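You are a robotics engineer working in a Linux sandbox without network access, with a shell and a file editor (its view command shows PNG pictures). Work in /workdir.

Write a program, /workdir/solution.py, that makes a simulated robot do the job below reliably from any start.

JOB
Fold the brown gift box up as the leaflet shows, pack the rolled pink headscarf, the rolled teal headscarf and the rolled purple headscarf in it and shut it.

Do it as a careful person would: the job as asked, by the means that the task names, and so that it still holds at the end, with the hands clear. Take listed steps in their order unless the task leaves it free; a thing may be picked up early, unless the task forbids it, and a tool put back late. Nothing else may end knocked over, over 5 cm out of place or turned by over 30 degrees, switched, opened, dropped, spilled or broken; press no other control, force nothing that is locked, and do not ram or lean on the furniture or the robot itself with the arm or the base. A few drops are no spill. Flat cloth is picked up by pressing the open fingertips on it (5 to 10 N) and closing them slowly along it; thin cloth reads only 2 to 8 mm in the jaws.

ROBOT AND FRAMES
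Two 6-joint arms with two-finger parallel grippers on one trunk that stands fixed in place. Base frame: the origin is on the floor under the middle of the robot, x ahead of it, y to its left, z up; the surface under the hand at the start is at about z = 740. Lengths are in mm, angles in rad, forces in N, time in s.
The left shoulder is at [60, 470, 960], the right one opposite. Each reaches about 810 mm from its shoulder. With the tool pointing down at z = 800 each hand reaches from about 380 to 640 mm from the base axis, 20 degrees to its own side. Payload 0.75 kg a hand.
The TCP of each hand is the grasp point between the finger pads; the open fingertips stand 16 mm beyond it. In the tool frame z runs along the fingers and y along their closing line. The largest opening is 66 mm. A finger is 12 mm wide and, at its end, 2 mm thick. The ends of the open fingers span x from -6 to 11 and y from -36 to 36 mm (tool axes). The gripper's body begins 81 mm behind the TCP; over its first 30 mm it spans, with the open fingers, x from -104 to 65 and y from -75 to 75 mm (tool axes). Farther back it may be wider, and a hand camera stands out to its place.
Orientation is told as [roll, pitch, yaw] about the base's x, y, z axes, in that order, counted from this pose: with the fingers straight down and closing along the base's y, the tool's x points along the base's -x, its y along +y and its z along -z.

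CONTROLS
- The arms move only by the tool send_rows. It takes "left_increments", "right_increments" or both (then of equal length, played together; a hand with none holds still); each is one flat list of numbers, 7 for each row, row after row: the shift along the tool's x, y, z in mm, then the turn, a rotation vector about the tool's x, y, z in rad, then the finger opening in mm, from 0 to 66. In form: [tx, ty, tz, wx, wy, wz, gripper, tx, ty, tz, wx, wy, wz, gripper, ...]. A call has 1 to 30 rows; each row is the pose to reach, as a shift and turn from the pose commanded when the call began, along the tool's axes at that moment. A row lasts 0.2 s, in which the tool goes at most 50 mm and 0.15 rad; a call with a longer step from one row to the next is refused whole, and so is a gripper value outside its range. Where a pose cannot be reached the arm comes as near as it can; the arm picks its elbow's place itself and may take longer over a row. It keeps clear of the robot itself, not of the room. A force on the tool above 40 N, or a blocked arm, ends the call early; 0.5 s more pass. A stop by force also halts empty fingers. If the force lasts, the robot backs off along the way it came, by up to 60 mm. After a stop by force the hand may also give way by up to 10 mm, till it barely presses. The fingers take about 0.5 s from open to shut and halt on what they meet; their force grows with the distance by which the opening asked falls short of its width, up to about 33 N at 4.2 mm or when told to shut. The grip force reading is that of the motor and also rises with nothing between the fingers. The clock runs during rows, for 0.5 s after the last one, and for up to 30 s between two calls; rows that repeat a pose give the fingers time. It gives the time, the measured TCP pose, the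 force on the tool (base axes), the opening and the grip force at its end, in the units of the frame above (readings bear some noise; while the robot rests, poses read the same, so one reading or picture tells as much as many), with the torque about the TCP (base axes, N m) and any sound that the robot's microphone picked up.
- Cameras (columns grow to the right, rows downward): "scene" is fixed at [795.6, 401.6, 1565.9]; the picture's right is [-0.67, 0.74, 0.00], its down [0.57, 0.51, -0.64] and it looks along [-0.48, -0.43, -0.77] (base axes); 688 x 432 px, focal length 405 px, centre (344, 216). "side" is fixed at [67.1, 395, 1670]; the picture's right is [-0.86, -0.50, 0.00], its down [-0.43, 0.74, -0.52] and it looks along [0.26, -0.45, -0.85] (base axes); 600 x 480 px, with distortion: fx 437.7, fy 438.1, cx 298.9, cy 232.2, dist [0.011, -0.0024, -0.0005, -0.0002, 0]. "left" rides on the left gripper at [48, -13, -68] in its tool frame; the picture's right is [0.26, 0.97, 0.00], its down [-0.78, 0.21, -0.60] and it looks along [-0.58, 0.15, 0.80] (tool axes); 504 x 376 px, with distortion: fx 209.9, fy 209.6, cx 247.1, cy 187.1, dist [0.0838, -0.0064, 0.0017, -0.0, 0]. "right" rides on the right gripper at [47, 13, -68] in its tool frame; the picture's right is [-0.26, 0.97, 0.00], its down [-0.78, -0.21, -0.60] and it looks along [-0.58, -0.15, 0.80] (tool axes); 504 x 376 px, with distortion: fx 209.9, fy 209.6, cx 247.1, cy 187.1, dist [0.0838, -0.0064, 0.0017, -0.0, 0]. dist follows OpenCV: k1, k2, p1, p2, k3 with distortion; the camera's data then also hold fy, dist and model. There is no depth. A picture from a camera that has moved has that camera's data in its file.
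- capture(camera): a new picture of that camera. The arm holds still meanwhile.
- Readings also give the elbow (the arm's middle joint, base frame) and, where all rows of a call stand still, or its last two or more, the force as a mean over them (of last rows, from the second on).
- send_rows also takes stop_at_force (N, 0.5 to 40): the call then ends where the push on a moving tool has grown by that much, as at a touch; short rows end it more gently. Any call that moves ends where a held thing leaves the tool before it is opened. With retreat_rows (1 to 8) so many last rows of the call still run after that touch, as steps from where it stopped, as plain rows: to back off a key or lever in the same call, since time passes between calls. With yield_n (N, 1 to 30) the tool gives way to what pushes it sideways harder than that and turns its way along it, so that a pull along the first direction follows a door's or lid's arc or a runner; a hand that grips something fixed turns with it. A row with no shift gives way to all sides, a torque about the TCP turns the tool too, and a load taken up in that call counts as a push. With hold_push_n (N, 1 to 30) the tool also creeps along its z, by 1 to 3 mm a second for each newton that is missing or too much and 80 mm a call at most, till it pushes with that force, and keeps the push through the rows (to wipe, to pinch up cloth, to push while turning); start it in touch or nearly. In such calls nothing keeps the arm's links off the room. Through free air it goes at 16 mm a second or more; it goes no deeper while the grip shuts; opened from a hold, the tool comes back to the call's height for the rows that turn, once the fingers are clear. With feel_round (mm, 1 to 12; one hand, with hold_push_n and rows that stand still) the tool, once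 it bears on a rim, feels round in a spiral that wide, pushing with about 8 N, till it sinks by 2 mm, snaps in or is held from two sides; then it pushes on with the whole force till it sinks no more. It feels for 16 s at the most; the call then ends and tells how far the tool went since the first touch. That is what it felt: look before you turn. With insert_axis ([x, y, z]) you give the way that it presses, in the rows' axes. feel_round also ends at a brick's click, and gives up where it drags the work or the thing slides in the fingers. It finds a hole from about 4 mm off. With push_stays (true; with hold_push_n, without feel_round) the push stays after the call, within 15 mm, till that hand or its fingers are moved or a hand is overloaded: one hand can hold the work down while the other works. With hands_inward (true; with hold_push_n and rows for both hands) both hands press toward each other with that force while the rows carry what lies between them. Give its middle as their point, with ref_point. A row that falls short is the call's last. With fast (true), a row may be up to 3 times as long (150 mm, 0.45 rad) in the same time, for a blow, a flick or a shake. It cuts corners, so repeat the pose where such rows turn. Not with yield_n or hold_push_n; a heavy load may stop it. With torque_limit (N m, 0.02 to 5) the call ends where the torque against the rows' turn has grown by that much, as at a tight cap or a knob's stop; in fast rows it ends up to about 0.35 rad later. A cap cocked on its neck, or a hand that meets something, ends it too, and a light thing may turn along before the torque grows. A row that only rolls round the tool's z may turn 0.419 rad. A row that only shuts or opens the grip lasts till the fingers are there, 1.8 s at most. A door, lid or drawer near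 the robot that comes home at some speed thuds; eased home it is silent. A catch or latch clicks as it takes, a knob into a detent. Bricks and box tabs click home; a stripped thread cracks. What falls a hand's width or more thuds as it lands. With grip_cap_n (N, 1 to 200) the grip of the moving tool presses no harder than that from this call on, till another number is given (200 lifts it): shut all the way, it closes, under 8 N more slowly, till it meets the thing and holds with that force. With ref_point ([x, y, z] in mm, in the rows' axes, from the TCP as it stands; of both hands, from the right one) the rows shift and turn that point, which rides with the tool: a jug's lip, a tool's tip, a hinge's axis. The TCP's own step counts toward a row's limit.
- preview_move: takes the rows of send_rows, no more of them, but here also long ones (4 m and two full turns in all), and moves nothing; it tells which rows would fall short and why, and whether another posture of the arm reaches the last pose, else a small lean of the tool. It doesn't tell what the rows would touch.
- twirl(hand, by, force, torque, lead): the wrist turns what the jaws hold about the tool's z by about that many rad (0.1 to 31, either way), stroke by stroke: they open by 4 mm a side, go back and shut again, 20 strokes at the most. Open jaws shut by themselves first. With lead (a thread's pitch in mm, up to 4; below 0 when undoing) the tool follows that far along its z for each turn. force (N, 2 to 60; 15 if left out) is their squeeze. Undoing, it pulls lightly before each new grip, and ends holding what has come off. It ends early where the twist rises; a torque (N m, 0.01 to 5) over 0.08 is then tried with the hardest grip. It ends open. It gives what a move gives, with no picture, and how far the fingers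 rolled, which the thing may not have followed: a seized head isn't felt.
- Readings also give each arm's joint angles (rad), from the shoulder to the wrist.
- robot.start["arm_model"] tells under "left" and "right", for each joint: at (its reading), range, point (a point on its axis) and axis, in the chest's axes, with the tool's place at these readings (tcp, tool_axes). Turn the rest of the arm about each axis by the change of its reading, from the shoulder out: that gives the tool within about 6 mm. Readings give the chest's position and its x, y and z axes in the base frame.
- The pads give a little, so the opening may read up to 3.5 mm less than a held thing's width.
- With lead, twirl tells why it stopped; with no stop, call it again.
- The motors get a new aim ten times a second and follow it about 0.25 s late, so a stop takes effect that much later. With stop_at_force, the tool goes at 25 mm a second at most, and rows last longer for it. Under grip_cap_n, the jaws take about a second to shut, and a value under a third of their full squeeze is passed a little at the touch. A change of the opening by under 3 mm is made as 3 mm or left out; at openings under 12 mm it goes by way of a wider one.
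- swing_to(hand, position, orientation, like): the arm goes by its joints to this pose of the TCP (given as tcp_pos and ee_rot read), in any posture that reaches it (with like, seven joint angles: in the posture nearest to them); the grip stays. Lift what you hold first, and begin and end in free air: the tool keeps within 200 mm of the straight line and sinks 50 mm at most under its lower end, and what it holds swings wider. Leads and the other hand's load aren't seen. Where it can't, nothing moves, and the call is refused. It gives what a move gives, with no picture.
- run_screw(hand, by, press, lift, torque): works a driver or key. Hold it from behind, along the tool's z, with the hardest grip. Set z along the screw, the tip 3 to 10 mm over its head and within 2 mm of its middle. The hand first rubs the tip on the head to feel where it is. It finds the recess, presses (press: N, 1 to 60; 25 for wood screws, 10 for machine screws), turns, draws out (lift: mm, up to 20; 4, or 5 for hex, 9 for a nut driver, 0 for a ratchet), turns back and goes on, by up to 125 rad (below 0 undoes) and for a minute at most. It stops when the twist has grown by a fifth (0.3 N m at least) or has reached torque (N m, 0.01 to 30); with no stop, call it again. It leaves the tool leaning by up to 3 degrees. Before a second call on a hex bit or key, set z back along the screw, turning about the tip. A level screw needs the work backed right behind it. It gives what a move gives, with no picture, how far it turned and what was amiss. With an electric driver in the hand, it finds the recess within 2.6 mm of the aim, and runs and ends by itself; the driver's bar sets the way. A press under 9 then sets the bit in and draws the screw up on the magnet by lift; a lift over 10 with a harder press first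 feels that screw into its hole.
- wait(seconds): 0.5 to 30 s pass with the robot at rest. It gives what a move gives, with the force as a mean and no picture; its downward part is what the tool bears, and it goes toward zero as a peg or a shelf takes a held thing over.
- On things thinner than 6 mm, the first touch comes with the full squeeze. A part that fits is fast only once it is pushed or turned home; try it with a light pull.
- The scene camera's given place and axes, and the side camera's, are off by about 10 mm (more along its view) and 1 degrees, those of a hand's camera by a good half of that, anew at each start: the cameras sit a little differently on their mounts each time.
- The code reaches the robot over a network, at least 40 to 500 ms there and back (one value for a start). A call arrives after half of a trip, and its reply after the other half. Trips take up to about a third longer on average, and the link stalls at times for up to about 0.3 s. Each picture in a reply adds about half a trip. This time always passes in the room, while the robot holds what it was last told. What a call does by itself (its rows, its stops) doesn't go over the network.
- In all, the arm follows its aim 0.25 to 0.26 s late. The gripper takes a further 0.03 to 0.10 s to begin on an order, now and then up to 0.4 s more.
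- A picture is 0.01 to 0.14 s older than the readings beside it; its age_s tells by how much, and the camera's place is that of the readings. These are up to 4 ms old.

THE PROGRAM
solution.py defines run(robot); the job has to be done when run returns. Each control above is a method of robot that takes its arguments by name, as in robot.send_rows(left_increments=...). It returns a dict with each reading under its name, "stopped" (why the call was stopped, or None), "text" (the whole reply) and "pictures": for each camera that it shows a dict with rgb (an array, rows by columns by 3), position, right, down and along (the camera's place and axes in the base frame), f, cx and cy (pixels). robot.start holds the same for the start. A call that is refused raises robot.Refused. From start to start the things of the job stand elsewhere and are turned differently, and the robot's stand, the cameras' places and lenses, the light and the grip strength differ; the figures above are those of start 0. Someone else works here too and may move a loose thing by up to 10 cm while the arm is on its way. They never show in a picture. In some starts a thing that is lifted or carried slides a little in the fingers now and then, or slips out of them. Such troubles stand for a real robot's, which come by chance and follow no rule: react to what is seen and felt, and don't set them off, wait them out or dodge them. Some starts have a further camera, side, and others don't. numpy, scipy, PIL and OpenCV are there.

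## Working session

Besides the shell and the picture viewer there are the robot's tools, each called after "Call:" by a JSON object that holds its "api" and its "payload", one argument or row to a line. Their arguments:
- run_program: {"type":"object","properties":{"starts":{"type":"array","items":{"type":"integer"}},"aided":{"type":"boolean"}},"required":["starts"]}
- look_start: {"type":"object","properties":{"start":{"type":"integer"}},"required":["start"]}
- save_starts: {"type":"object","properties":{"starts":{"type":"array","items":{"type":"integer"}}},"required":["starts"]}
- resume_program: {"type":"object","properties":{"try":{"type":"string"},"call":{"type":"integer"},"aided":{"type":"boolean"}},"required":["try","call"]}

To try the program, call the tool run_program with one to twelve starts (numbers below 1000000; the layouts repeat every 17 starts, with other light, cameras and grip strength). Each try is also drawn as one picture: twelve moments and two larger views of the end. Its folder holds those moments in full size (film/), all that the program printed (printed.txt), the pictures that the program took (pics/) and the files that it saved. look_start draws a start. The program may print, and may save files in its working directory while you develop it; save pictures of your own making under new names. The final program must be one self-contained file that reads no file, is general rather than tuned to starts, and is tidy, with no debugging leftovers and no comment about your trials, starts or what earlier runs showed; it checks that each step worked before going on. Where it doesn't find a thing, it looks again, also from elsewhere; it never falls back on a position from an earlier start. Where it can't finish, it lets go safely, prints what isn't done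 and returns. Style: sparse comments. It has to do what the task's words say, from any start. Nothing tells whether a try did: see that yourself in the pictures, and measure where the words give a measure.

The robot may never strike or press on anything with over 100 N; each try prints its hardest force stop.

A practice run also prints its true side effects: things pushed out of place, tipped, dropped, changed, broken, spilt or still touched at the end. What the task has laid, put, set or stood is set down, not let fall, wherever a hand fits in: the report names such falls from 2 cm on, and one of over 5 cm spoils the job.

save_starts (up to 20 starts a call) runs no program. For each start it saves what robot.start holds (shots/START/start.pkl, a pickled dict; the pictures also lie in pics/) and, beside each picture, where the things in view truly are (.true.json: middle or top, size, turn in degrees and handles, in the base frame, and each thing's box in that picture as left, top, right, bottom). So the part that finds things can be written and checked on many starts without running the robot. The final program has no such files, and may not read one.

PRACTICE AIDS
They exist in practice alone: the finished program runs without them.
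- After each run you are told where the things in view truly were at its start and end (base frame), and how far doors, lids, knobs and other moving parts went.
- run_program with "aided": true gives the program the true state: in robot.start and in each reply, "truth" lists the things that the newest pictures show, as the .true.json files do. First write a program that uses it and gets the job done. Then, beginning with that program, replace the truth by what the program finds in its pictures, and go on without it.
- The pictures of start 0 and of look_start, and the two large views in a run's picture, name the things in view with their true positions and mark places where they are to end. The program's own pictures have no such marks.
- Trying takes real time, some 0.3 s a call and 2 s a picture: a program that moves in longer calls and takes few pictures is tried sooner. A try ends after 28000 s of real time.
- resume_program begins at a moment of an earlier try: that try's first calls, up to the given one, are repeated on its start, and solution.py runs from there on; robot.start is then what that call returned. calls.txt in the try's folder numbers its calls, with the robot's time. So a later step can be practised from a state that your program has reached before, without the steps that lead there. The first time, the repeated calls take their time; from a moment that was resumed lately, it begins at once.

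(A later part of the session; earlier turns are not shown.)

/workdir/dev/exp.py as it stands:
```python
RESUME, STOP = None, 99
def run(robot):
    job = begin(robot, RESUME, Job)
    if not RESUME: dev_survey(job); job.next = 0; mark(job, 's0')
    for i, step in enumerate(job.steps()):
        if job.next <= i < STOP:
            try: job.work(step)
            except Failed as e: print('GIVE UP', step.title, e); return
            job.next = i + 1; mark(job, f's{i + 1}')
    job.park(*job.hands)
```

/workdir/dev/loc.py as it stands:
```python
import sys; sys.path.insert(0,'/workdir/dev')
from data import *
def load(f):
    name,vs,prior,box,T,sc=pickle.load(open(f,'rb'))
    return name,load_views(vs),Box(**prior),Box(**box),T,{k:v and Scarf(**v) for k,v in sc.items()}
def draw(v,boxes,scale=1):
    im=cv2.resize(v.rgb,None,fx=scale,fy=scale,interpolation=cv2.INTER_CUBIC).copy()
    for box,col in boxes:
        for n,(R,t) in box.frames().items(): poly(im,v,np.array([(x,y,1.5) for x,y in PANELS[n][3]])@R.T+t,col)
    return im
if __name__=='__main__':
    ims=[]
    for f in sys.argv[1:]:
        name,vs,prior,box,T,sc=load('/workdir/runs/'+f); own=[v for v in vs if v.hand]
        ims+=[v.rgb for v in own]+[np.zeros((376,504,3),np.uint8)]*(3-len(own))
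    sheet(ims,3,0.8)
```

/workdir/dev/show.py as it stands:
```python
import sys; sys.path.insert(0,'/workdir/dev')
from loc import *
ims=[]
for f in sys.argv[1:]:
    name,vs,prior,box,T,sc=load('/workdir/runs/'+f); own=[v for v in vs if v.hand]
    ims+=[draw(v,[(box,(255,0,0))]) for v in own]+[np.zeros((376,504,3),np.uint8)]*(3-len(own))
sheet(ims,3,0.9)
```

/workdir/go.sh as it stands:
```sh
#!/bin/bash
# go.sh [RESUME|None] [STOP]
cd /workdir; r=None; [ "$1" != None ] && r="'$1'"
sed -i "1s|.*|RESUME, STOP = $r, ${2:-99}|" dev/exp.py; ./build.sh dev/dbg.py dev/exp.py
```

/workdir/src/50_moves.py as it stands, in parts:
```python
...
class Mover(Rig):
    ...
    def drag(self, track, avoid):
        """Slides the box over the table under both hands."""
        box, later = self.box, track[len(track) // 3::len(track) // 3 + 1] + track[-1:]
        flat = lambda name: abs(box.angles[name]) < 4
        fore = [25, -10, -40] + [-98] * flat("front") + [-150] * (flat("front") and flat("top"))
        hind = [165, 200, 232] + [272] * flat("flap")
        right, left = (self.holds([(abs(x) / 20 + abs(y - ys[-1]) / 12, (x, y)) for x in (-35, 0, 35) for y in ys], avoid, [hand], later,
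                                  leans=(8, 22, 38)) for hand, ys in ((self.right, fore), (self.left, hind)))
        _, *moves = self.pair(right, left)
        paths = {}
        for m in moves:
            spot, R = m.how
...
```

Call:
{"api": "run_program", "payload": {
  "starts": [1],
  "aided": true
}}

```text
start 1: the program crashed; ended at 351 s after 179 calls; force stops 0; side effects: none; picture: runs/049_start1/film.png
truly, at the start (base frame, mm): brown gift box middle [429.0, -18.0, 741.0], turned 26.0 degrees; rolled pink headscarf middle [577.0, 264.0, 752.0], turned -117.0 degrees; brown gift box inside top [429.0, -17.0, 743.0], turned 26.0 degrees; rolled teal headscarf middle [471.0, -277.0, 752.0], turned -117.0 degrees; rolled purple headscarf middle [470.0, -380.0, 752.0], turned -72.0 degrees; brown gift box left front ear middle [364.0, -158.0, 741.0], turned to -0.0 degrees (shut 90.0, open 0.0); brown gift box back wall middle [388.0, 68.0, 741.0], turned to -0.0 degrees (shut 90.0, open 0.0); brown gift box lid middle [348.0, 149.0, 741.0], turned to -0.0 degrees (shut 90.0, open 0.0); brown gift box left back ear middle [280.0, 15.0, 741.0], turned to 0.0 degrees (shut 90.0, open 0.0); brown gift box left lid wing middle [248.0, 104.0, 741.0], turned to 0.0 degrees (shut 90.0, open 0.0); brown gift box inner wall middle [495.0, -153.0, 741.0], turned to -0.0 degrees (shut 90.0, open 0.0); brown gift box left side middle [321.0, -71.0, 741.0], turned to 0.0 degrees (shut 90.0, open 0.0); brown gift box wall top middle [483.0, -129.0, 741.0], turned to -0.0 degrees (shut 90.0, open 0.0); brown gift box lid flap middle [311.0, 227.0, 741.0], turned to 0.0 degrees (shut 90.0, open 0.0); brown gift box front wall middle [471.0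, -104.0, 741.0], turned to -0.0 degrees (shut 90.0, open 0.0); brown gift box right back ear middle [496.0, 120.0, 741.0], turned to 0.0 degrees (shut 90.0, open 0.0)
truly, at the end (base frame, mm): brown gift box middle [429.0, -18.0, 742.0], turned 26.0 degrees; rolled pink headscarf middle [577.0, 264.0, 752.0], turned -117.0 degrees; brown gift box inside top [428.0, -17.0, 743.0], turned 26.0 degrees; rolled teal headscarf middle [471.0, -277.0, 752.0], turned -117.0 degrees; rolled purple headscarf middle [470.0, -380.0, 752.0], turned -72.0 degrees; brown gift box left side middle [339.0, -62.0, 765.0], turned to 80.8 degrees (shut 90.0, open 0.0); brown gift box left back ear middle [292.0, 20.0, 764.0], turned to -12.5 degrees (shut 90.0, open 0.0); brown gift box left front ear middle [376.0, -152.0, 764.0], turned to -12.5 degrees (shut 90.0, open 0.0); brown gift box left lid wing middle [246.0, 103.0, 742.0], turned to 0.0 degrees (shut 90.0, open 0.0); brown gift box back wall middle [386.0, 68.0, 742.0], turned to -0.0 degrees (shut 90.0, open 0.0); brown gift box front wall middle [471.0, -104.0, 742.0], turned to 0.0 degrees (shut 90.0, open 0.0); brown gift box lid middle [346.0, 149.0, 742.0], turned to -0.0 degrees (shut 90.0, open 0.0); brown gift box wall top middle [483.0, -129.0, 742.0], turned to -0.0 degrees (shut 90.0, open 0.0); brown gift box right side middle [520.0, 27.0, 765.0], turned to 78.2 degrees (shut 90.0, open 0.0); brown gift box inner wall middle [495.0, -153.0, 742.0], turned to -0.0 degrees (shut 90.0, open 0.0); brown gift box right back ear middle [480.0, 113.0, 764.0], turned to -6.6 degrees (shut 90.0, open 0.0)
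truly, parts that move: brown gift box left front ear turns from 90 (shut) to 0 (open) degrees: -0 at the start, -31.5 to -0 on the way, -12.5 at the end; brown gift box back wall turns from 90 (shut) to 0 (open) degrees: -0 at the start, -0 to -0 on the way, -0 at the end; brown gift box lid turns from 90 (shut) to 0 (open) degrees: -0 at the start, -0 to -0 on the way, -0 at the end; brown gift box left back ear turns from 90 (shut) to 0 (open) degrees: 0 at the start, -31.4 to 0 on the way, -12.5 at the end; brown gift box left lid wing turns from 90 (shut) to 0 (open) degrees: 0 at the start, 0 to 0 on the way, 0 at the end; brown gift box inner wall turns from 90 (shut) to 0 (open) degrees: -0 at the start, -0 to -0 on the way, -0 at the end; brown gift box left side turns from 90 (shut) to 0 (open) degrees: 0 at the start, 0 to 147.7 on the way, 80.8 at the end; brown gift box wall top turns from 90 (shut) to 0 (open) degrees: -0 at the start, -0 to -0 on the way, -0 at the end
-0.5  1. ] te [ 0.1 -0.7 -4.7] pu [-3.5  0.8  0.3] leaf [660. -20.] -15
MARK s0 70
  78 sweep side+ left [-30. -28.  -1.  66.  20.  12.] 9 w35.7/36 g0 F[ 2.3  1.1 23.5] [429.0, -18.0] 26.0  {}
  87 poked tips [-29.1  34.7  37.3  30.7] w66.1/66 g0 F[12.4  3.9  2.6] d[-0.2 -0.5] H[-7.9 -4.  23.7] [429.0, -18.0] 26.0  {'side+': 39.4}
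 L95 side+ 2v 0.73 [ 0.2 -0.5  0.5] {'side+': 14}  err [0.3 0.1 0.4] 
  106 top tips [-61.9  35.6 -34.8  29.9] w27.3/28 g0 F[ 0.   1.9 13. ] d[-0.3 -0.3] H[ 0.  -0.5 27.9] [429.0, -18.0] 26.0  {'side+': 143.5, 'back ear+': -18.7, 'front ear+': -18.8}
 L124 side+ 3v 0.74 [-0.1  0.5 -0.3] {'side+': 79, 'front ear+': -7, 'back ear+': -7}  err [-0.2  0.   0. ] 
MARK s1 125
  131 sweep side- right [ 0  0  1 40 20 40] 15 w35.4/36 g0 F[-0.5  1.2 26.8] [429.0, -19.0] 26.0  {}
  138 poked tips [-10.9  42.9  30.7  37.4] w41.5/40 g5 F[-9.9 -5.3  4.8] d[ 0.2 -0. ] H[ 4.4  4.1 25.6] [429.0, -19.0] 26.0  {'side-': 54.2}
 L145 side- 2v 0.70 [ 0.5 -0.4  0.1] {'side-': 24}  err [-0.3  0.2  0.2] 
  160 top tips [-57.7  44.8 -36.4  26.3] w27.8/28 g0 F[-4.8  2.  10.3] d[0.5 0.1] H[ 4.9  0.6 24.7] [429.0, -19.0] 26.0  {'side-': 147.7, 'back ear-': -31.4, 'front ear-': -31.5}
 L178 side- 3v 0.67 [ 0.1  1.  -0. ] {'side-': 80, 'front ear-': -12, 'back ear-': -13}  err [ 0.3  0.4 -0.1] 
MARK s2 179
Traceback (most recent call last):
  File "solution.py", line 2385, in run
    try: job.work(step)
         ~~~~~~~~^^^^^^
  File "solution.py", line 2231, in work
    self.attempt(step.title, lambda: (step.plan and self.place(step), step.act()))
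    ~~~~~~~~~~~~^^^^^^^^^^^^^^^^^^^^^^^^^^^^^^^^^^^^^^^^^^^^^^^^^^^^^^^^^^^^^^^^^^
  File "solution.py", line 2218, in attempt
    act()
    ~~~^^
  File "solution.py", line 2231, in <lambda>
    self.attempt(step.title, lambda: (step.plan and self.place(step), step.act()))
                                                    ~~~~~~~~~~^^^^^^
  File "solution.py", line 2212, in place
    self.drag(track, self.standing())
    ~~~~~~~~~^^^^^^^^^^^^^^^^^^^^^^^^
  File "solution.py", line 1209, in drag
    fore = [25, -10, -40] + [-98] * flat("front") + [-150] * (flat("front") and flat("top"))
                            ~~~~~~^~~~~~~~~~~~~~~
TypeError: can't multiply sequence by non-int of type 'numpy.bool'
```

```bash
cd /workdir; python3 dev/rep.py '049*'
```

```text
== 049_start1
gauge [ 0.9 -3.2 -0.3] pi [ 0.8 -0.5  1. ] te [ 0.1 -0.7 -4.7] pu [-3.5  0.8  0.3] leaf [660. -20.] -15
 |s0 95:side+=14 124:side+=79 |s1 145:side-=24 178:side-=80 |s2
  Traceback (most recent call last):
  TypeError: can't multiply sequence by non-int of type 'numpy.bool'
```

```bash
cd /workdir; sed -i 's/flat = lambda name: abs(box.angles\[name\]) < 4/flat = lambda *names: all(abs(box.angles[n]) < 4 for n in names)/; s/\[-150\] \* (flat("front") and flat("top"))/[-150] * flat("front", "top")/' src/50_moves.py; grep -A3 "^14:" /tmp/dry.txt | cut -c1-250; grep "^16:" /tmp/dry.txt | cut -c1-250; ./go.sh 049_start1/s2.pkl
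```

```text
14: 6 >386,-25,12 9 >344,-25,8 6 6 >380,-25,8 5 4 piL[0,0]14@360,360 >362,-5,-4 teR[0,0]10@390,-420 -1 piL[0,0]13@390,400 >368,35,0 1 >374,-45,4 folding in the far wing: no room for both hands
>374,-45,4 folding in the far wing: no room for both hands
>374,-45,4 folding in the far wing: no room for both hands
>374,-45,4 folding in the far wing: no room for both hands
16: 9 13 piL[0,0]12@390,360 >392,-5,0 5 6 4 4 >386,-45,-8 teR[0,0]7@540,-340 -2 >398,-25,0 1 10 >386,-85,0 9 13 12 piL[-12,0]11@335,-81 teR[0,0]14@437,-81 puR[0,0]7@386,-81  674c 68s
```

Call:
{"api": "resume_program", "payload": {
  "try": "049_start1",
  "call": 179,
  "aided": true
}}

```text
start 1: the program ran to its end; ended at 2414 s after 1163 calls; force stops 2, the hardest at 41 N; side effects: none; picture: runs/050_start1/film.png
truly, at the start (base frame, mm): brown gift box middle [429.0, -18.0, 741.0], turned 26.0 degrees; rolled pink headscarf middle [577.0, 264.0, 752.0], turned -117.0 degrees; brown gift box inside top [429.0, -17.0, 743.0], turned 26.0 degrees; rolled teal headscarf middle [471.0, -277.0, 752.0], turned -117.0 degrees; rolled purple headscarf middle [470.0, -380.0, 752.0], turned -72.0 degrees; brown gift box left front ear middle [364.0, -158.0, 741.0], turned to -0.0 degrees (shut 90.0, open 0.0); brown gift box back wall middle [388.0, 68.0, 741.0], turned to -0.0 degrees (shut 90.0, open 0.0); brown gift box lid middle [348.0, 149.0, 741.0], turned to -0.0 degrees (shut 90.0, open 0.0); brown gift box left back ear middle [280.0, 15.0, 741.0], turned to 0.0 degrees (shut 90.0, open 0.0); brown gift box left lid wing middle [248.0, 104.0, 741.0], turned to 0.0 degrees (shut 90.0, open 0.0); brown gift box inner wall middle [495.0, -153.0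, 741.0], turned to -0.0 degrees (shut 90.0, open 0.0); brown gift box left side middle [321.0, -71.0, 741.0], turned to 0.0 degrees (shut 90.0, open 0.0); brown gift box wall top middle [483.0, -129.0, 741.0], turned to -0.0 degrees (shut 90.0, open 0.0); brown gift box lid flap middle [311.0, 227.0, 741.0], turned to 0.0 degrees (shut 90.0, open 0.0); brown gift box front wall middle [471.0, -104.0, 741.0], turned to -0.0 degrees (shut 90.0, open 0.0); brown gift box right back ear middle [496.0, 120.0, 741.0], turned to 0.0 degrees (shut 90.0, open 0.0)
truly, at the end (base frame, mm): brown gift box middle [386.0, -267.0, 741.0], turned 7.0 degrees; rolled pink headscarf middle [329.0, -260.0, 755.0], turned -175.0 degrees; brown gift box inside top [385.0, -265.0, 743.0], turned 7.0 degrees; rolled teal headscarf middle [440.0, -247.0, 755.0], turned -172.0 degrees; rolled purple headscarf middle [384.0, -254.0, 755.0], turned 7.0 degrees; brown gift box lid flap middle [375.0, -180.0, 912.0], turned to 73.4 degrees (shut 90.0, open 0.0); brown gift box left lid wing middle [283.0, -190.0, 843.0], turned to 88.9 degrees (shut 90.0, open 0.0); brown gift box lid middle [372.0, -161.0, 840.0], turned to 48.8 degrees (shut 90.0, open 0.0); brown gift box right lid wing middle [466.0, -167.0, 843.0], turned to 88.5 degrees (shut 90.0, open 0.0); brown gift box wall top middle [394.0, -335.0, 790.0], turned to 81.8 degrees (shut 90.0, open 0.0); brown gift box left back ear middle [307.0, -206.0, 766.0], turned to 85.2 degrees (shut 90.0, open 0.0); brown gift box inner wall middle [394.0, -331.0, 767.0], turned to 97.2 degrees (shut 90.0, open 0.0); brown gift box front wall middle [395.0, -338.0, 766.0], turned to 89.5 degrees (shut 90.0, open 0.0); brown gift box back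 wall middle [374.0, -178.0, 758.0], turned to 41.8 degrees (shut 90.0, open 0.0); brown gift box right side middle [482.0, -254.0, 766.0], turned to 89.1 degrees (shut 90.0, open 0.0); brown gift box right back ear middle [446.0, -188.0, 766.0], turned to 85.3 degrees (shut 90.0, open 0.0)
truly, parts that move: brown gift box left front ear turns from 90 (shut) to 0 (open) degrees: -0 at the start, -31.5 to 152 on the way, 89.6 at the end; brown gift box back wall turns from 90 (shut) to 0 (open) degrees: -0 at the start, -0.1 to 90.5 on the way, 41.8 at the end; brown gift box lid turns from 90 (shut) to 0 (open) degrees: -0 at the start, -3.3 to 84.6 on the way, 48.8 at the end; brown gift box left back ear turns from 90 (shut) to 0 (open) degrees: 0 at the start, -31.4 to 150.4 on the way, 85.2 at the end; brown gift box left lid wing turns from 90 (shut) to 0 (open) degrees: 0 at the start, 0 to 172 on the way, 88.9 at the end; brown gift box inner wall turns from 90 (shut) to 0 (open) degrees: -0 at the start, -1.1 to 110.5 on the way, 97.2 at the end; brown gift box left side turns from 90 (shut) to 0 (open) degrees: 0 at the start, 0 to 147.7 on the way, 89.1 at the end; brown gift box wall top turns from 90 (shut) to 0 (open) degrees: -0 at the start, -0.1 to 100.6 on the way, 81.8 at the end
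ool passed its limit at 40 N (the readings are from after the stop); the commanded pose is now the me']
shutting the lid: stopped in row 1 (right hand): the force on the tool passed its limit at 40 N (the readings are from after the stop); the commanded pose is now the measured one
 L1167 lid 3v 0.57 [4.2 1.4 0.6] {'back': 52, 'lid': 49}  err [-0.8  0.5  0.2] {'back ear+': (85, 90)}
  1175 close 10 (0, 1) [-0.   0.7 -0.7] w0.0/0 g26 F[-0.1  3.  17. ] [395.0, -66.0] -1.0 1 {'back ear+': 86.1}
 L1187 peek 2v 0.22 [  0.6 -38.9  -2.4] {'back': 88, 'lid': 47, 'flap': 22}  err [ -1.  -13.7  -2.4] {'back': (88, 67), 'lid': (47, 59), 'flap': (22, 49), 'back ear+': (85, 98), 'back ear-': (84, 99)}
  1206 bent L[ 2.1 -1.   0.2] m2.8 w0.0/0 g26 F[0.4 1.1 0.5] [392.0, -175.0] -3.0  {'flap': 121.7, 'lid': 73.2, 'back': 38.3, 'back ear-': 84.8, 'back ear+': 84.8}
  1214 tucked L[-1.6  5.6  2.7] w0.0/0 g25 F[-0.5  0.1  0.2] [392.0, -180.0] -3.0  {'back': 54.1, 'lid': 56.6, 'back ear+': 86.7, 'back ear-': 86.6, 'flap': 69.2}
 L1218 peek 2v 0.23 [ -5.  -52.9   0.3] {'back': 90, 'lid': 24, 'flap': 92}  err [ -3.2 -21.   -1.3] {'back': (90, 54), 'lid': (24, 55), 'flap': (92, 69), 'wing+': (94, 88)}
 L1223 peek 2v 0.15 [ -7.6 -36.9  12. ] {'back': 88, 'lid': 46, 'flap': 9, 'wing+': 95}  err [ -8.3 -39.8  10.4] {'back': (88, 63), 'lid': (46, 51), 'flap': (9, 69), 'wing+': (95, 88)}
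  1240 bent L[ 1.7 -0.9  0.3] m3.8 w0.0/0 g26 F[-0.9 -1.  -0.7] [385.0, -261.0] 8.0  {'flap': 122.5, 'lid': 64.5, 'back': 45.0, 'back ear+': 85.7, 'back ear-': 85.6}
shutting the lid: the flap is out of reach
 L1256 lid 3v 0.50 [  1.9 -74.6  -1.2] {'back': 40, 'lid': 51, 'flap': 70, 'wing-': 64}  err [-1.4 -0.7 -0.2] {'wing-': (64, 89)}
 L1287 lid 3v 0.63 [  2.6 -13.   -1.9] {'back': 40, 'lid': 51, 'flap': 72}  err [-0.8 -1.2 -0.1] 
shutting the lid: no room for both hands
 L1298 lid 3v 0.59 [-0.1 -0.2  0. ] {'lid': 51}  err [-0.9 -1.3 -0.1] 
shutting the lid: no room for both hands
 L1309 lid 3v 0.60 [ 0.3 -0.5 -0.2] {'lid': 51}  err [-0.6 -2.  -0.3] 
shutting the lid: no room for both hands
 L1320 lid 3v 0.66 [ 0.1 -0.3  0.4] {'lid': 51, 'wing-': 64}  err [-0.5 -2.3  0.2] {'wing-': (64, 89)}
shutting the lid: no room for both hands
 L1331 lid 3v 0.64 [-0.4  0.3 -0.2] {'lid': 51}  err [-0.9 -2.   0. ] {'wing-': (62, 89)}
shutting the lid: no room for both hands
 L1342 lid 3v 0.65 [ 0.3  0.9 -0. ] {'lid': 50}  err [-0.6 -1.1 -0. ] {'wing-': (62, 89)}
GIVE UP shutting the lid shutting the lid failed
```

```bash
cd /workdir; python3 dev/rep.py '050*'
```

```text
== 050_start1
> 213:base ~233 253:fe+=86 |s3 293:be+=80 |s4 331:fe-=80 |s5 367:be-=79 |s6 417:top5
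  creasing the wall top: the top stayed flat
 434:top8 455:top26 485:top54(mv -14,-1,-4) |s7 > 518:base 538:front27(sh 0.46)
  rolling the front wall in: the box isn't as it should be
 554:front28 confirm 557 0.03 [ 26. 124. -15.] ~605 ~613
  TROUBLE 628 ['stops so far: 1, the hardest at 41 N', 'stopped in row 2 (right hand): the force on the tool passed its limit at 41 N (the readings ar
  rolling the front wall in: stopped in row 2 (right hand): the force on the tool passed its limit at 41 N (the readings are from after the st
 648:front89 |s8 695:wing+=9{wing+:(9,14)} 723:wing+=92 |s9 > 762:base 783:wing-=18 812:wing-=97 |s10 835:flap38 861:flap50 |s11 893:back17,lid0 917:back34,lid10 |s12 ~929
  packing the pink headscarf: the headscarf is not in the fingers
 950:base 1013:base |s13 1061:base |s14 1102:base |s15 1124:peekback91,lid62,flap48(sh 0.53){backear+:(80,90)}
  TROUBLE 1148 ['stops so far: 2, the hardest at 41 N', 'stopped in row 1 (right hand): the force on the tool passed its limit at 40 N (the readings a
  shutting the lid: stopped in row 1 (right hand): the force on the tool passed its limit at 40 N (the readings are from after the stop); the 
 1167:back52,lid49{backear+:(85,90)} 1187:peekback88,lid47,flap22(mv 1,-39,-2)(sh 0.22)(ERR [-1.0, -13.7, -2.4]){back:(88,67),lid:(47,59),flap:(22,49),backear+:(85,98),backear-:(84,99)} 1218:peekback90,lid24,flap92(mv -5,-53,0)(sh 0.23)(ERR [-3.2, -21.0, -1.3]){back:(90,54),lid:(24,55),flap:(92,69),wing+:(94,88)} 1223:peekback88,lid46,flap9(mv -8,-37,12)(sh 0.15)(ERR [-8.3, -39.8, 10.4]){back:(88,63),lid:(46,51),flap:(9,69),wing+:(95,88)}
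  shutting the lid: the flap is out of reach
 1256:back40,lid51(mv 2,-75,-1)(sh 0.50){wing-:(64,89)} 1287:back40,lid51(mv 3,-13,-2)
  shutting the lid: no room for both hands
 1298:lid51
  shutting the lid: no room for both hands
 1309:lid51
  shutting the lid: no room for both hands
 1320:lid51{wing-:(64,89)}
  shutting the lid: no room for both hands
 1331:lid51{wing-:(62,89)}
  shutting the lid: no room for both hands
 1342:lid50{wing-:(62,89)}
  GIVE UP shutting the lid shutting the lid failed
```

```bash
cd /workdir; grep "MARK s1[1-5]" runs/050_start1/printed.txt; awk '/MARK s15/,/L1187/' runs/050_start1/printed.txt | cut -c1-200; awk '$1>=1114 && $1<=1152' runs/050_start1/log.txt | sed 's/q5=[0-9.]*//g' | cut -c1-160
```

```text
MARK s11 862
MARK s12 918
MARK s13 1014
MARK s14 1062
MARK s15 1103
MARK s15 1103
  1109 close 10 (0, 1) [-0.   0.7 -0.7] w0.0/0 g26 F[-0.2  0.7 16.2] [392.0, -64.0] -2.0  {}
 L1124 peek 2v 0.53 [-1.1 -3.3 -0.3] {'back': 91, 'lid': 62, 'flap': 48}  err [-2.   0.1  0.1] {'back ear+': (80, 90)}
  1142 bent L[ 3.6  6.2 -2.5] m2.0 w0.0/0 g26 F[ -1.6 -11.1   5.6] [393.0, -69.0] -2.0  {'flap': 81.2, 'back': 85.0, 'lid': 73.4}
  TROUBLE 1148 ['stops so far: 2, the hardest at 41 N', 'stopped in row 1 (right hand): the force on the tool passed its limit at 40 N (the readings are from after the stop); the commanded pose is now
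shutting the lid: stopped in row 1 (right hand): the force on the tool passed its limit at 40 N (the readings are from after the stop); the commanded pose is now the measured one
 L1167 lid 3v 0.57 [4.2 1.4 0.6] {'back': 52, 'lid': 49}  err [-0.8  0.5  0.2] {'back ear+': (85, 90)}
  1175 close 10 (0, 1) [-0.   0.7 -0.7] w0.0/0 g26 F[-0.1  3.  17. ] [395.0, -66.0] -1.0 1 {'back ear+': 86.1}
 L1187 peek 2v 0.22 [  0.6 -38.9  -2.4] {'back': 88, 'lid': 47, 'flap': 22}  err [ -1.  -13.7  -2.4] {'back': (88, 67), 'lid': (47, 59), 'flap': (22, 49), 'back ear+': (85, 98), 'back ear-': (84, 99)}
1114 t2077 l tip[394.2   6.3 893.3] m54.4 o14 F[-2.5  2.9  0.7] w6.1 g0  | r tip[ 388.7 -131.9  794.7] m2.4 o20 F[ 1.5 -2.4 18.3] w0.0 g26  
1115 t2078 l tip[392.3  -7.1 886.5] m15.4 o14 F[-2.6  3.6  0.6] w6.1 g0  | r tip[ 388.5 -132.   794.5] m2.6 o19 F[ 0.8 -2.  18.4] w0.0 g26  
1116 t2079 l tip[395.7  -4.1 832.1] m58.2 o5 F[0.3 0.1 3.1] w66.1 g1  | r tip[ 388.8 -131.8  794.7] m2.3 o20 F[ 0.1 -2.7 18.8] w0.0 g26  
1117 t2081 l tip[395.1  -5.4 807.1] m25.0 o7 F[-1.7  3.   3.8] w66.1 g0  | r tip[ 388.7 -131.9  794.7] m2.4 o17 F[-1.2 -1.4 18.7] w0.0 g26  
1118 t2082 l tip[394.9  -4.5 804.2] m2.2 o1 F[ 1.2 -1.   2.7] w66.1 g1  | r tip[ 388.8 -131.8  794.7] m2.3 o19 F[ 0.6 -3.1 18.2] w0.0 g26  
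1119 t2083 l tip[394.6  -4.4 804.1] m1.9 o1 F[ 0.7 -0.6  3.5] w66.1 g0  | r tip[ 388.3 -131.8  795.2] m0.7 o11 F[-1.4 -3.4  2.5] w0.0 g26  
1120 t2084 l tip[394.6  -4.4 804.1] m1.9 o1 F[ 0.7 -0.6  3.8] w66.1 g1  | r tip[ 388.5 -132.8  802.5] m8.0 o17 F[-0.2  0.4 -1.5] w0.0 g26  
1121 t2086 l tip[393.9  -3.7 802.3] m0.4 o3 F[1.6 0.3 4.3] w66.1 g1  | r tip[ 388.1 -182.   859.2] m75.3 o11 F[ 1.6  1.3 -1.5] w0.0 g26  
1122 t2088 l tip[394.6 -12.4 796.6] m11.8 o11 F[-1.8  4.7  3.4] w52.2 g0  | r tip[ 388.1 -182.   859.2] m2.4 o11 F[ 2.4  1.6 -1.2] w0.0 g26  
1125 t2090 l tip[393.8 -12.4 795.6] m3.4 o12 F[-2.3  3.9  2.9] w52.2 g0  | r tip[ 385.6 -158.3  858.8] m24.6 o10 F[-2.7 -1.3  1.1] w0.0 g26  
1126 t2091 l tip[393.8 -12.4 795.6] m3.4 o12 F[-2.1  5.4  2.5] w52.2 g0  | r tip[ 388.2 -160.2  861.7] m1.7 o18 F[-1.3  0.2 -2. ] w0.0 g25  
1127 t2093 l tip[394.3 -12.9 796.2] m2.7 o11 F[-1.8  3.5  2.6] w52.2 g0  | r tip[ 387.8 -140.6  846.3] m23.8 o9 F[-1.8 -2.5  1. ] w0.0 g26  
1128 t2094 l tip[393.7 -16.1 794.3] m3.4 o19 F[-0.9  3.9  2.2] w52.2 g0  | r tip[ 387.7 -138.   841.1] m5.7 o10 F[-2.  -2.9  1. ] w0.0 g26  
1129 t2094 l tip[390.5 -19.9 795.3] m3.6 o29 F[ 0.7  1.2 -0.6] w52.2 g0  | r tip[ 387.3 -138.1  841.7] m1.9 o9 F[0.3 0.1 0.2] w0.0 g26  
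1130 t2095 l tip[389.2 -20.4 797. ] m4.2 o25 F[ 1.4 -1.9 -1.5] w52.2 g0  | r tip[ 388.4 -138.4  842.2] m2.1 o13 F[ 2.9  1.3 -0.6] w0.0 g26  
1131 t2096 l tip[389.8 -20.2 796.9] m3.5 o27 F[-0.8  1.5 -1.3] w52.5 g1  | r tip[ 386.9 -133.7  836.7] m7.2 o9 F[-1.6 -1.9  2.6] w0.0 g25  
1132 t2097 l tip[390.8 -20.5 797. ] m2.9 o28 F[ 0.3  0.6 -0.4] w52.2 g0  | r tip[ 385.6 -134.8  836.9] m3.1 o9 F[-2.1 -0.6  1.4] w0.0 g26  
1133 t2098 l tip[390.8 -20.5 797. ] m3.0 o27 F[ 0.8 -0.5 -1.8] w52.2 g0  | r tip[ 386.2 -135.2  836.2] m2.3 o7 F[-2.3 -1.4  2.3] w0.0 g26  
1134 t2099 l tip[390.7 -20.1 797.6] m2.7 o30 F[ 0.4  3.6 -2.1] w52.5 g1  | r tip[ 386.  -130.4  832.6] m7.3 o13 F[-2.8 -4.4  2.4] w0.0 g27  
1135 t2100 l tip[390.6 -21.1 797. ] m3.4 o21 F[ 2.3  1.9 -0.5] w52.5 g1  | r tip[ 387.8 -131.8  831.9] m1.4 o10 F[ 1.4 -1.8  0.8] w0.0 g26  
1136 t2101 l tip[390.2 -18.7 796.4] m2.9 o30 F[-1.3  7.3 -1.8] w53.1 g3  | r tip[ 388.5 -128.4  831.3] m4.8 o16 F[-4.4 -7.4  3.5] w0.0 g26  
1137 t2102 l tip[391.2 -18.9 796.9] m2.0 o28 F[-1.   6.4 -1.8] w53.4 g4  | r tip[ 389.8 -128.7  831.2] m2.7 o9 F[ 1.4 -4.5  3.3] w0.0 g26  
1138 t2103 l tip[391.3 -19.1 797. ] m1.8 o28 F[ 0.7  5.5 -3.8] w53.4 g4  | r tip[ 386.7 -129.3  830.5] m2.0 o14 F[ 1.  -6.3  3.2] w0.0 g26  
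1139 t2104 l tip[393.8 -18.1 796.9] m1.4 o34 F[ 1.2  7.4 -3.3] w53.9 g5  | r tip[ 389.5 -128.1  828.5] m2.6 o23 F[ -2.5 -11.2   4.9] w0.0 g26  
1140 t2105 l tip[393.8 -18.1 796.9] m1.4 o36 F[ 2.8  7.3 -1. ] w53.4 g4  | r tip[ 390.3 -127.7  828.4] m2.8 o23 F[ -1.3 -11.8   5.7] w0.0 g26  
1141 t2106 l tip[393.8 -18.3 797. ] m1.1 o36 F[ 3.6  6.2 -2.5] w53.4 g4  | r tip[ 389.8 -127.7  827.4] m2.0 o23 F[ -1.6 -11.1   5.6] w0.0 g26  
1143 t2107 l tip[392.7 -16.8 796.6] m2.2 o37 F[-2.3 11.6  0.4] w53.4 g4  | r tip[ 390.1 -127.8  821.9] m5.8 o19 F[ 2.2 -8.5  4.1] w0.0 g25  
1144 t2108 l tip[392.5 -18.1 795.3] m1.9 o37 F[-4.3 13.6  1.4] w53.6 g4  | r tip[ 389.6 -129.2  816.7] m4.2 o16 F[  0.2 -10.8   7.5] w0.0 g25  
1145 t2109 l tip[392.8 -18.4 794.9] m1.1 o37 F[-5.6 16.5  2.4] w53.9 g6  | r tip[ 390.1 -128.6  817.3] m4.5 o18 F[ -2.1 -14.1  13.3] w0.0 g26  
1146 t2110 l tip[393.  -18.1 794.8] m1.5 o44 F[1.1 9.8 2.2] w53.9 g5  | r tip[ 389.7 -128.8  817.1] m3.9 o22 F[ -1.  -13.6  15.1] w0.0 g26  
1147 t2110 l tip[393.5 -18.1 794.1] m2.4 o38 F[-6.  17.4  3.5] w53.4 g4  | r tip[ 390.5 -129.3  816.4] m3.6 o21 F[ -4.9 -16.5  23.3] w0.0 g26  
1148 t2112 l tip[395.1 -16.5 795.6] m5.5 o40 F[-0.2  1.4 -0.4] w52.5 g2  | r tip[ 391.9 -130.9  816.3] m10.5 o30 F[-0.7 -2.3  1.1] w0.0 g4  stopped in row 1 (ri
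1149 t2113 l tip[394.7 -16.4 793.4] m2.3 o2 F[0.7 0.6 3.6] w52.5 g1  | r tip[ 392.2 -131.1  816.1] m10.4 o31 F[ 0.8 -1.9  0.2] w0.0 g0  
1150 t2114 l tip[393.9 -15.5 791. ] m4.9 o5 F[ 0.1 -0.5  2.4] w52.5 g1  | r tip[ 391.4 -132.1  812.1] m4.3 o4 F[-0.3 -0.2  1.4] w0.0 g0  
1151 t2115 l tip[393.6 -15.4 788.9] m2.2 o2 F[ 1.1 -0.1  4.2] w52.5 g1  | r tip[ 390.8 -132.4  810.9] m5.7 o5 F[-0.5  0.4  0.7] w0.0 g0  
1152 t2116 l tip[393.6 -15.4 788.9] m2.2 o2 F[-0.6 -1.5  4.3] w52.5 g0  | r tip[ 389.3 -133.3  806.7] m4.8 o5 F[ 0.1 -0.5  1. ] w0.0 g0  
```

```bash
cd /workdir && ls && wc -l src/*
```

```text
__pycache__
backup
build.sh
dev
go.sh
pics
runs
shots
solution.py
src
start0
tab.py
   163 src/10_kin.py
   111 src/20_rig.py
   126 src/30_view.py
   158 src/40_box.py
   133 src/45_room.py
   137 src/47_find.py
   169 src/48_fit.py
   302 src/50_moves.py
   176 src/55_look.py
   306 src/60_fold.py
   164 src/70_lid.py
   158 src/80_pack.py
   148 src/90_job.py
  2251 total
```

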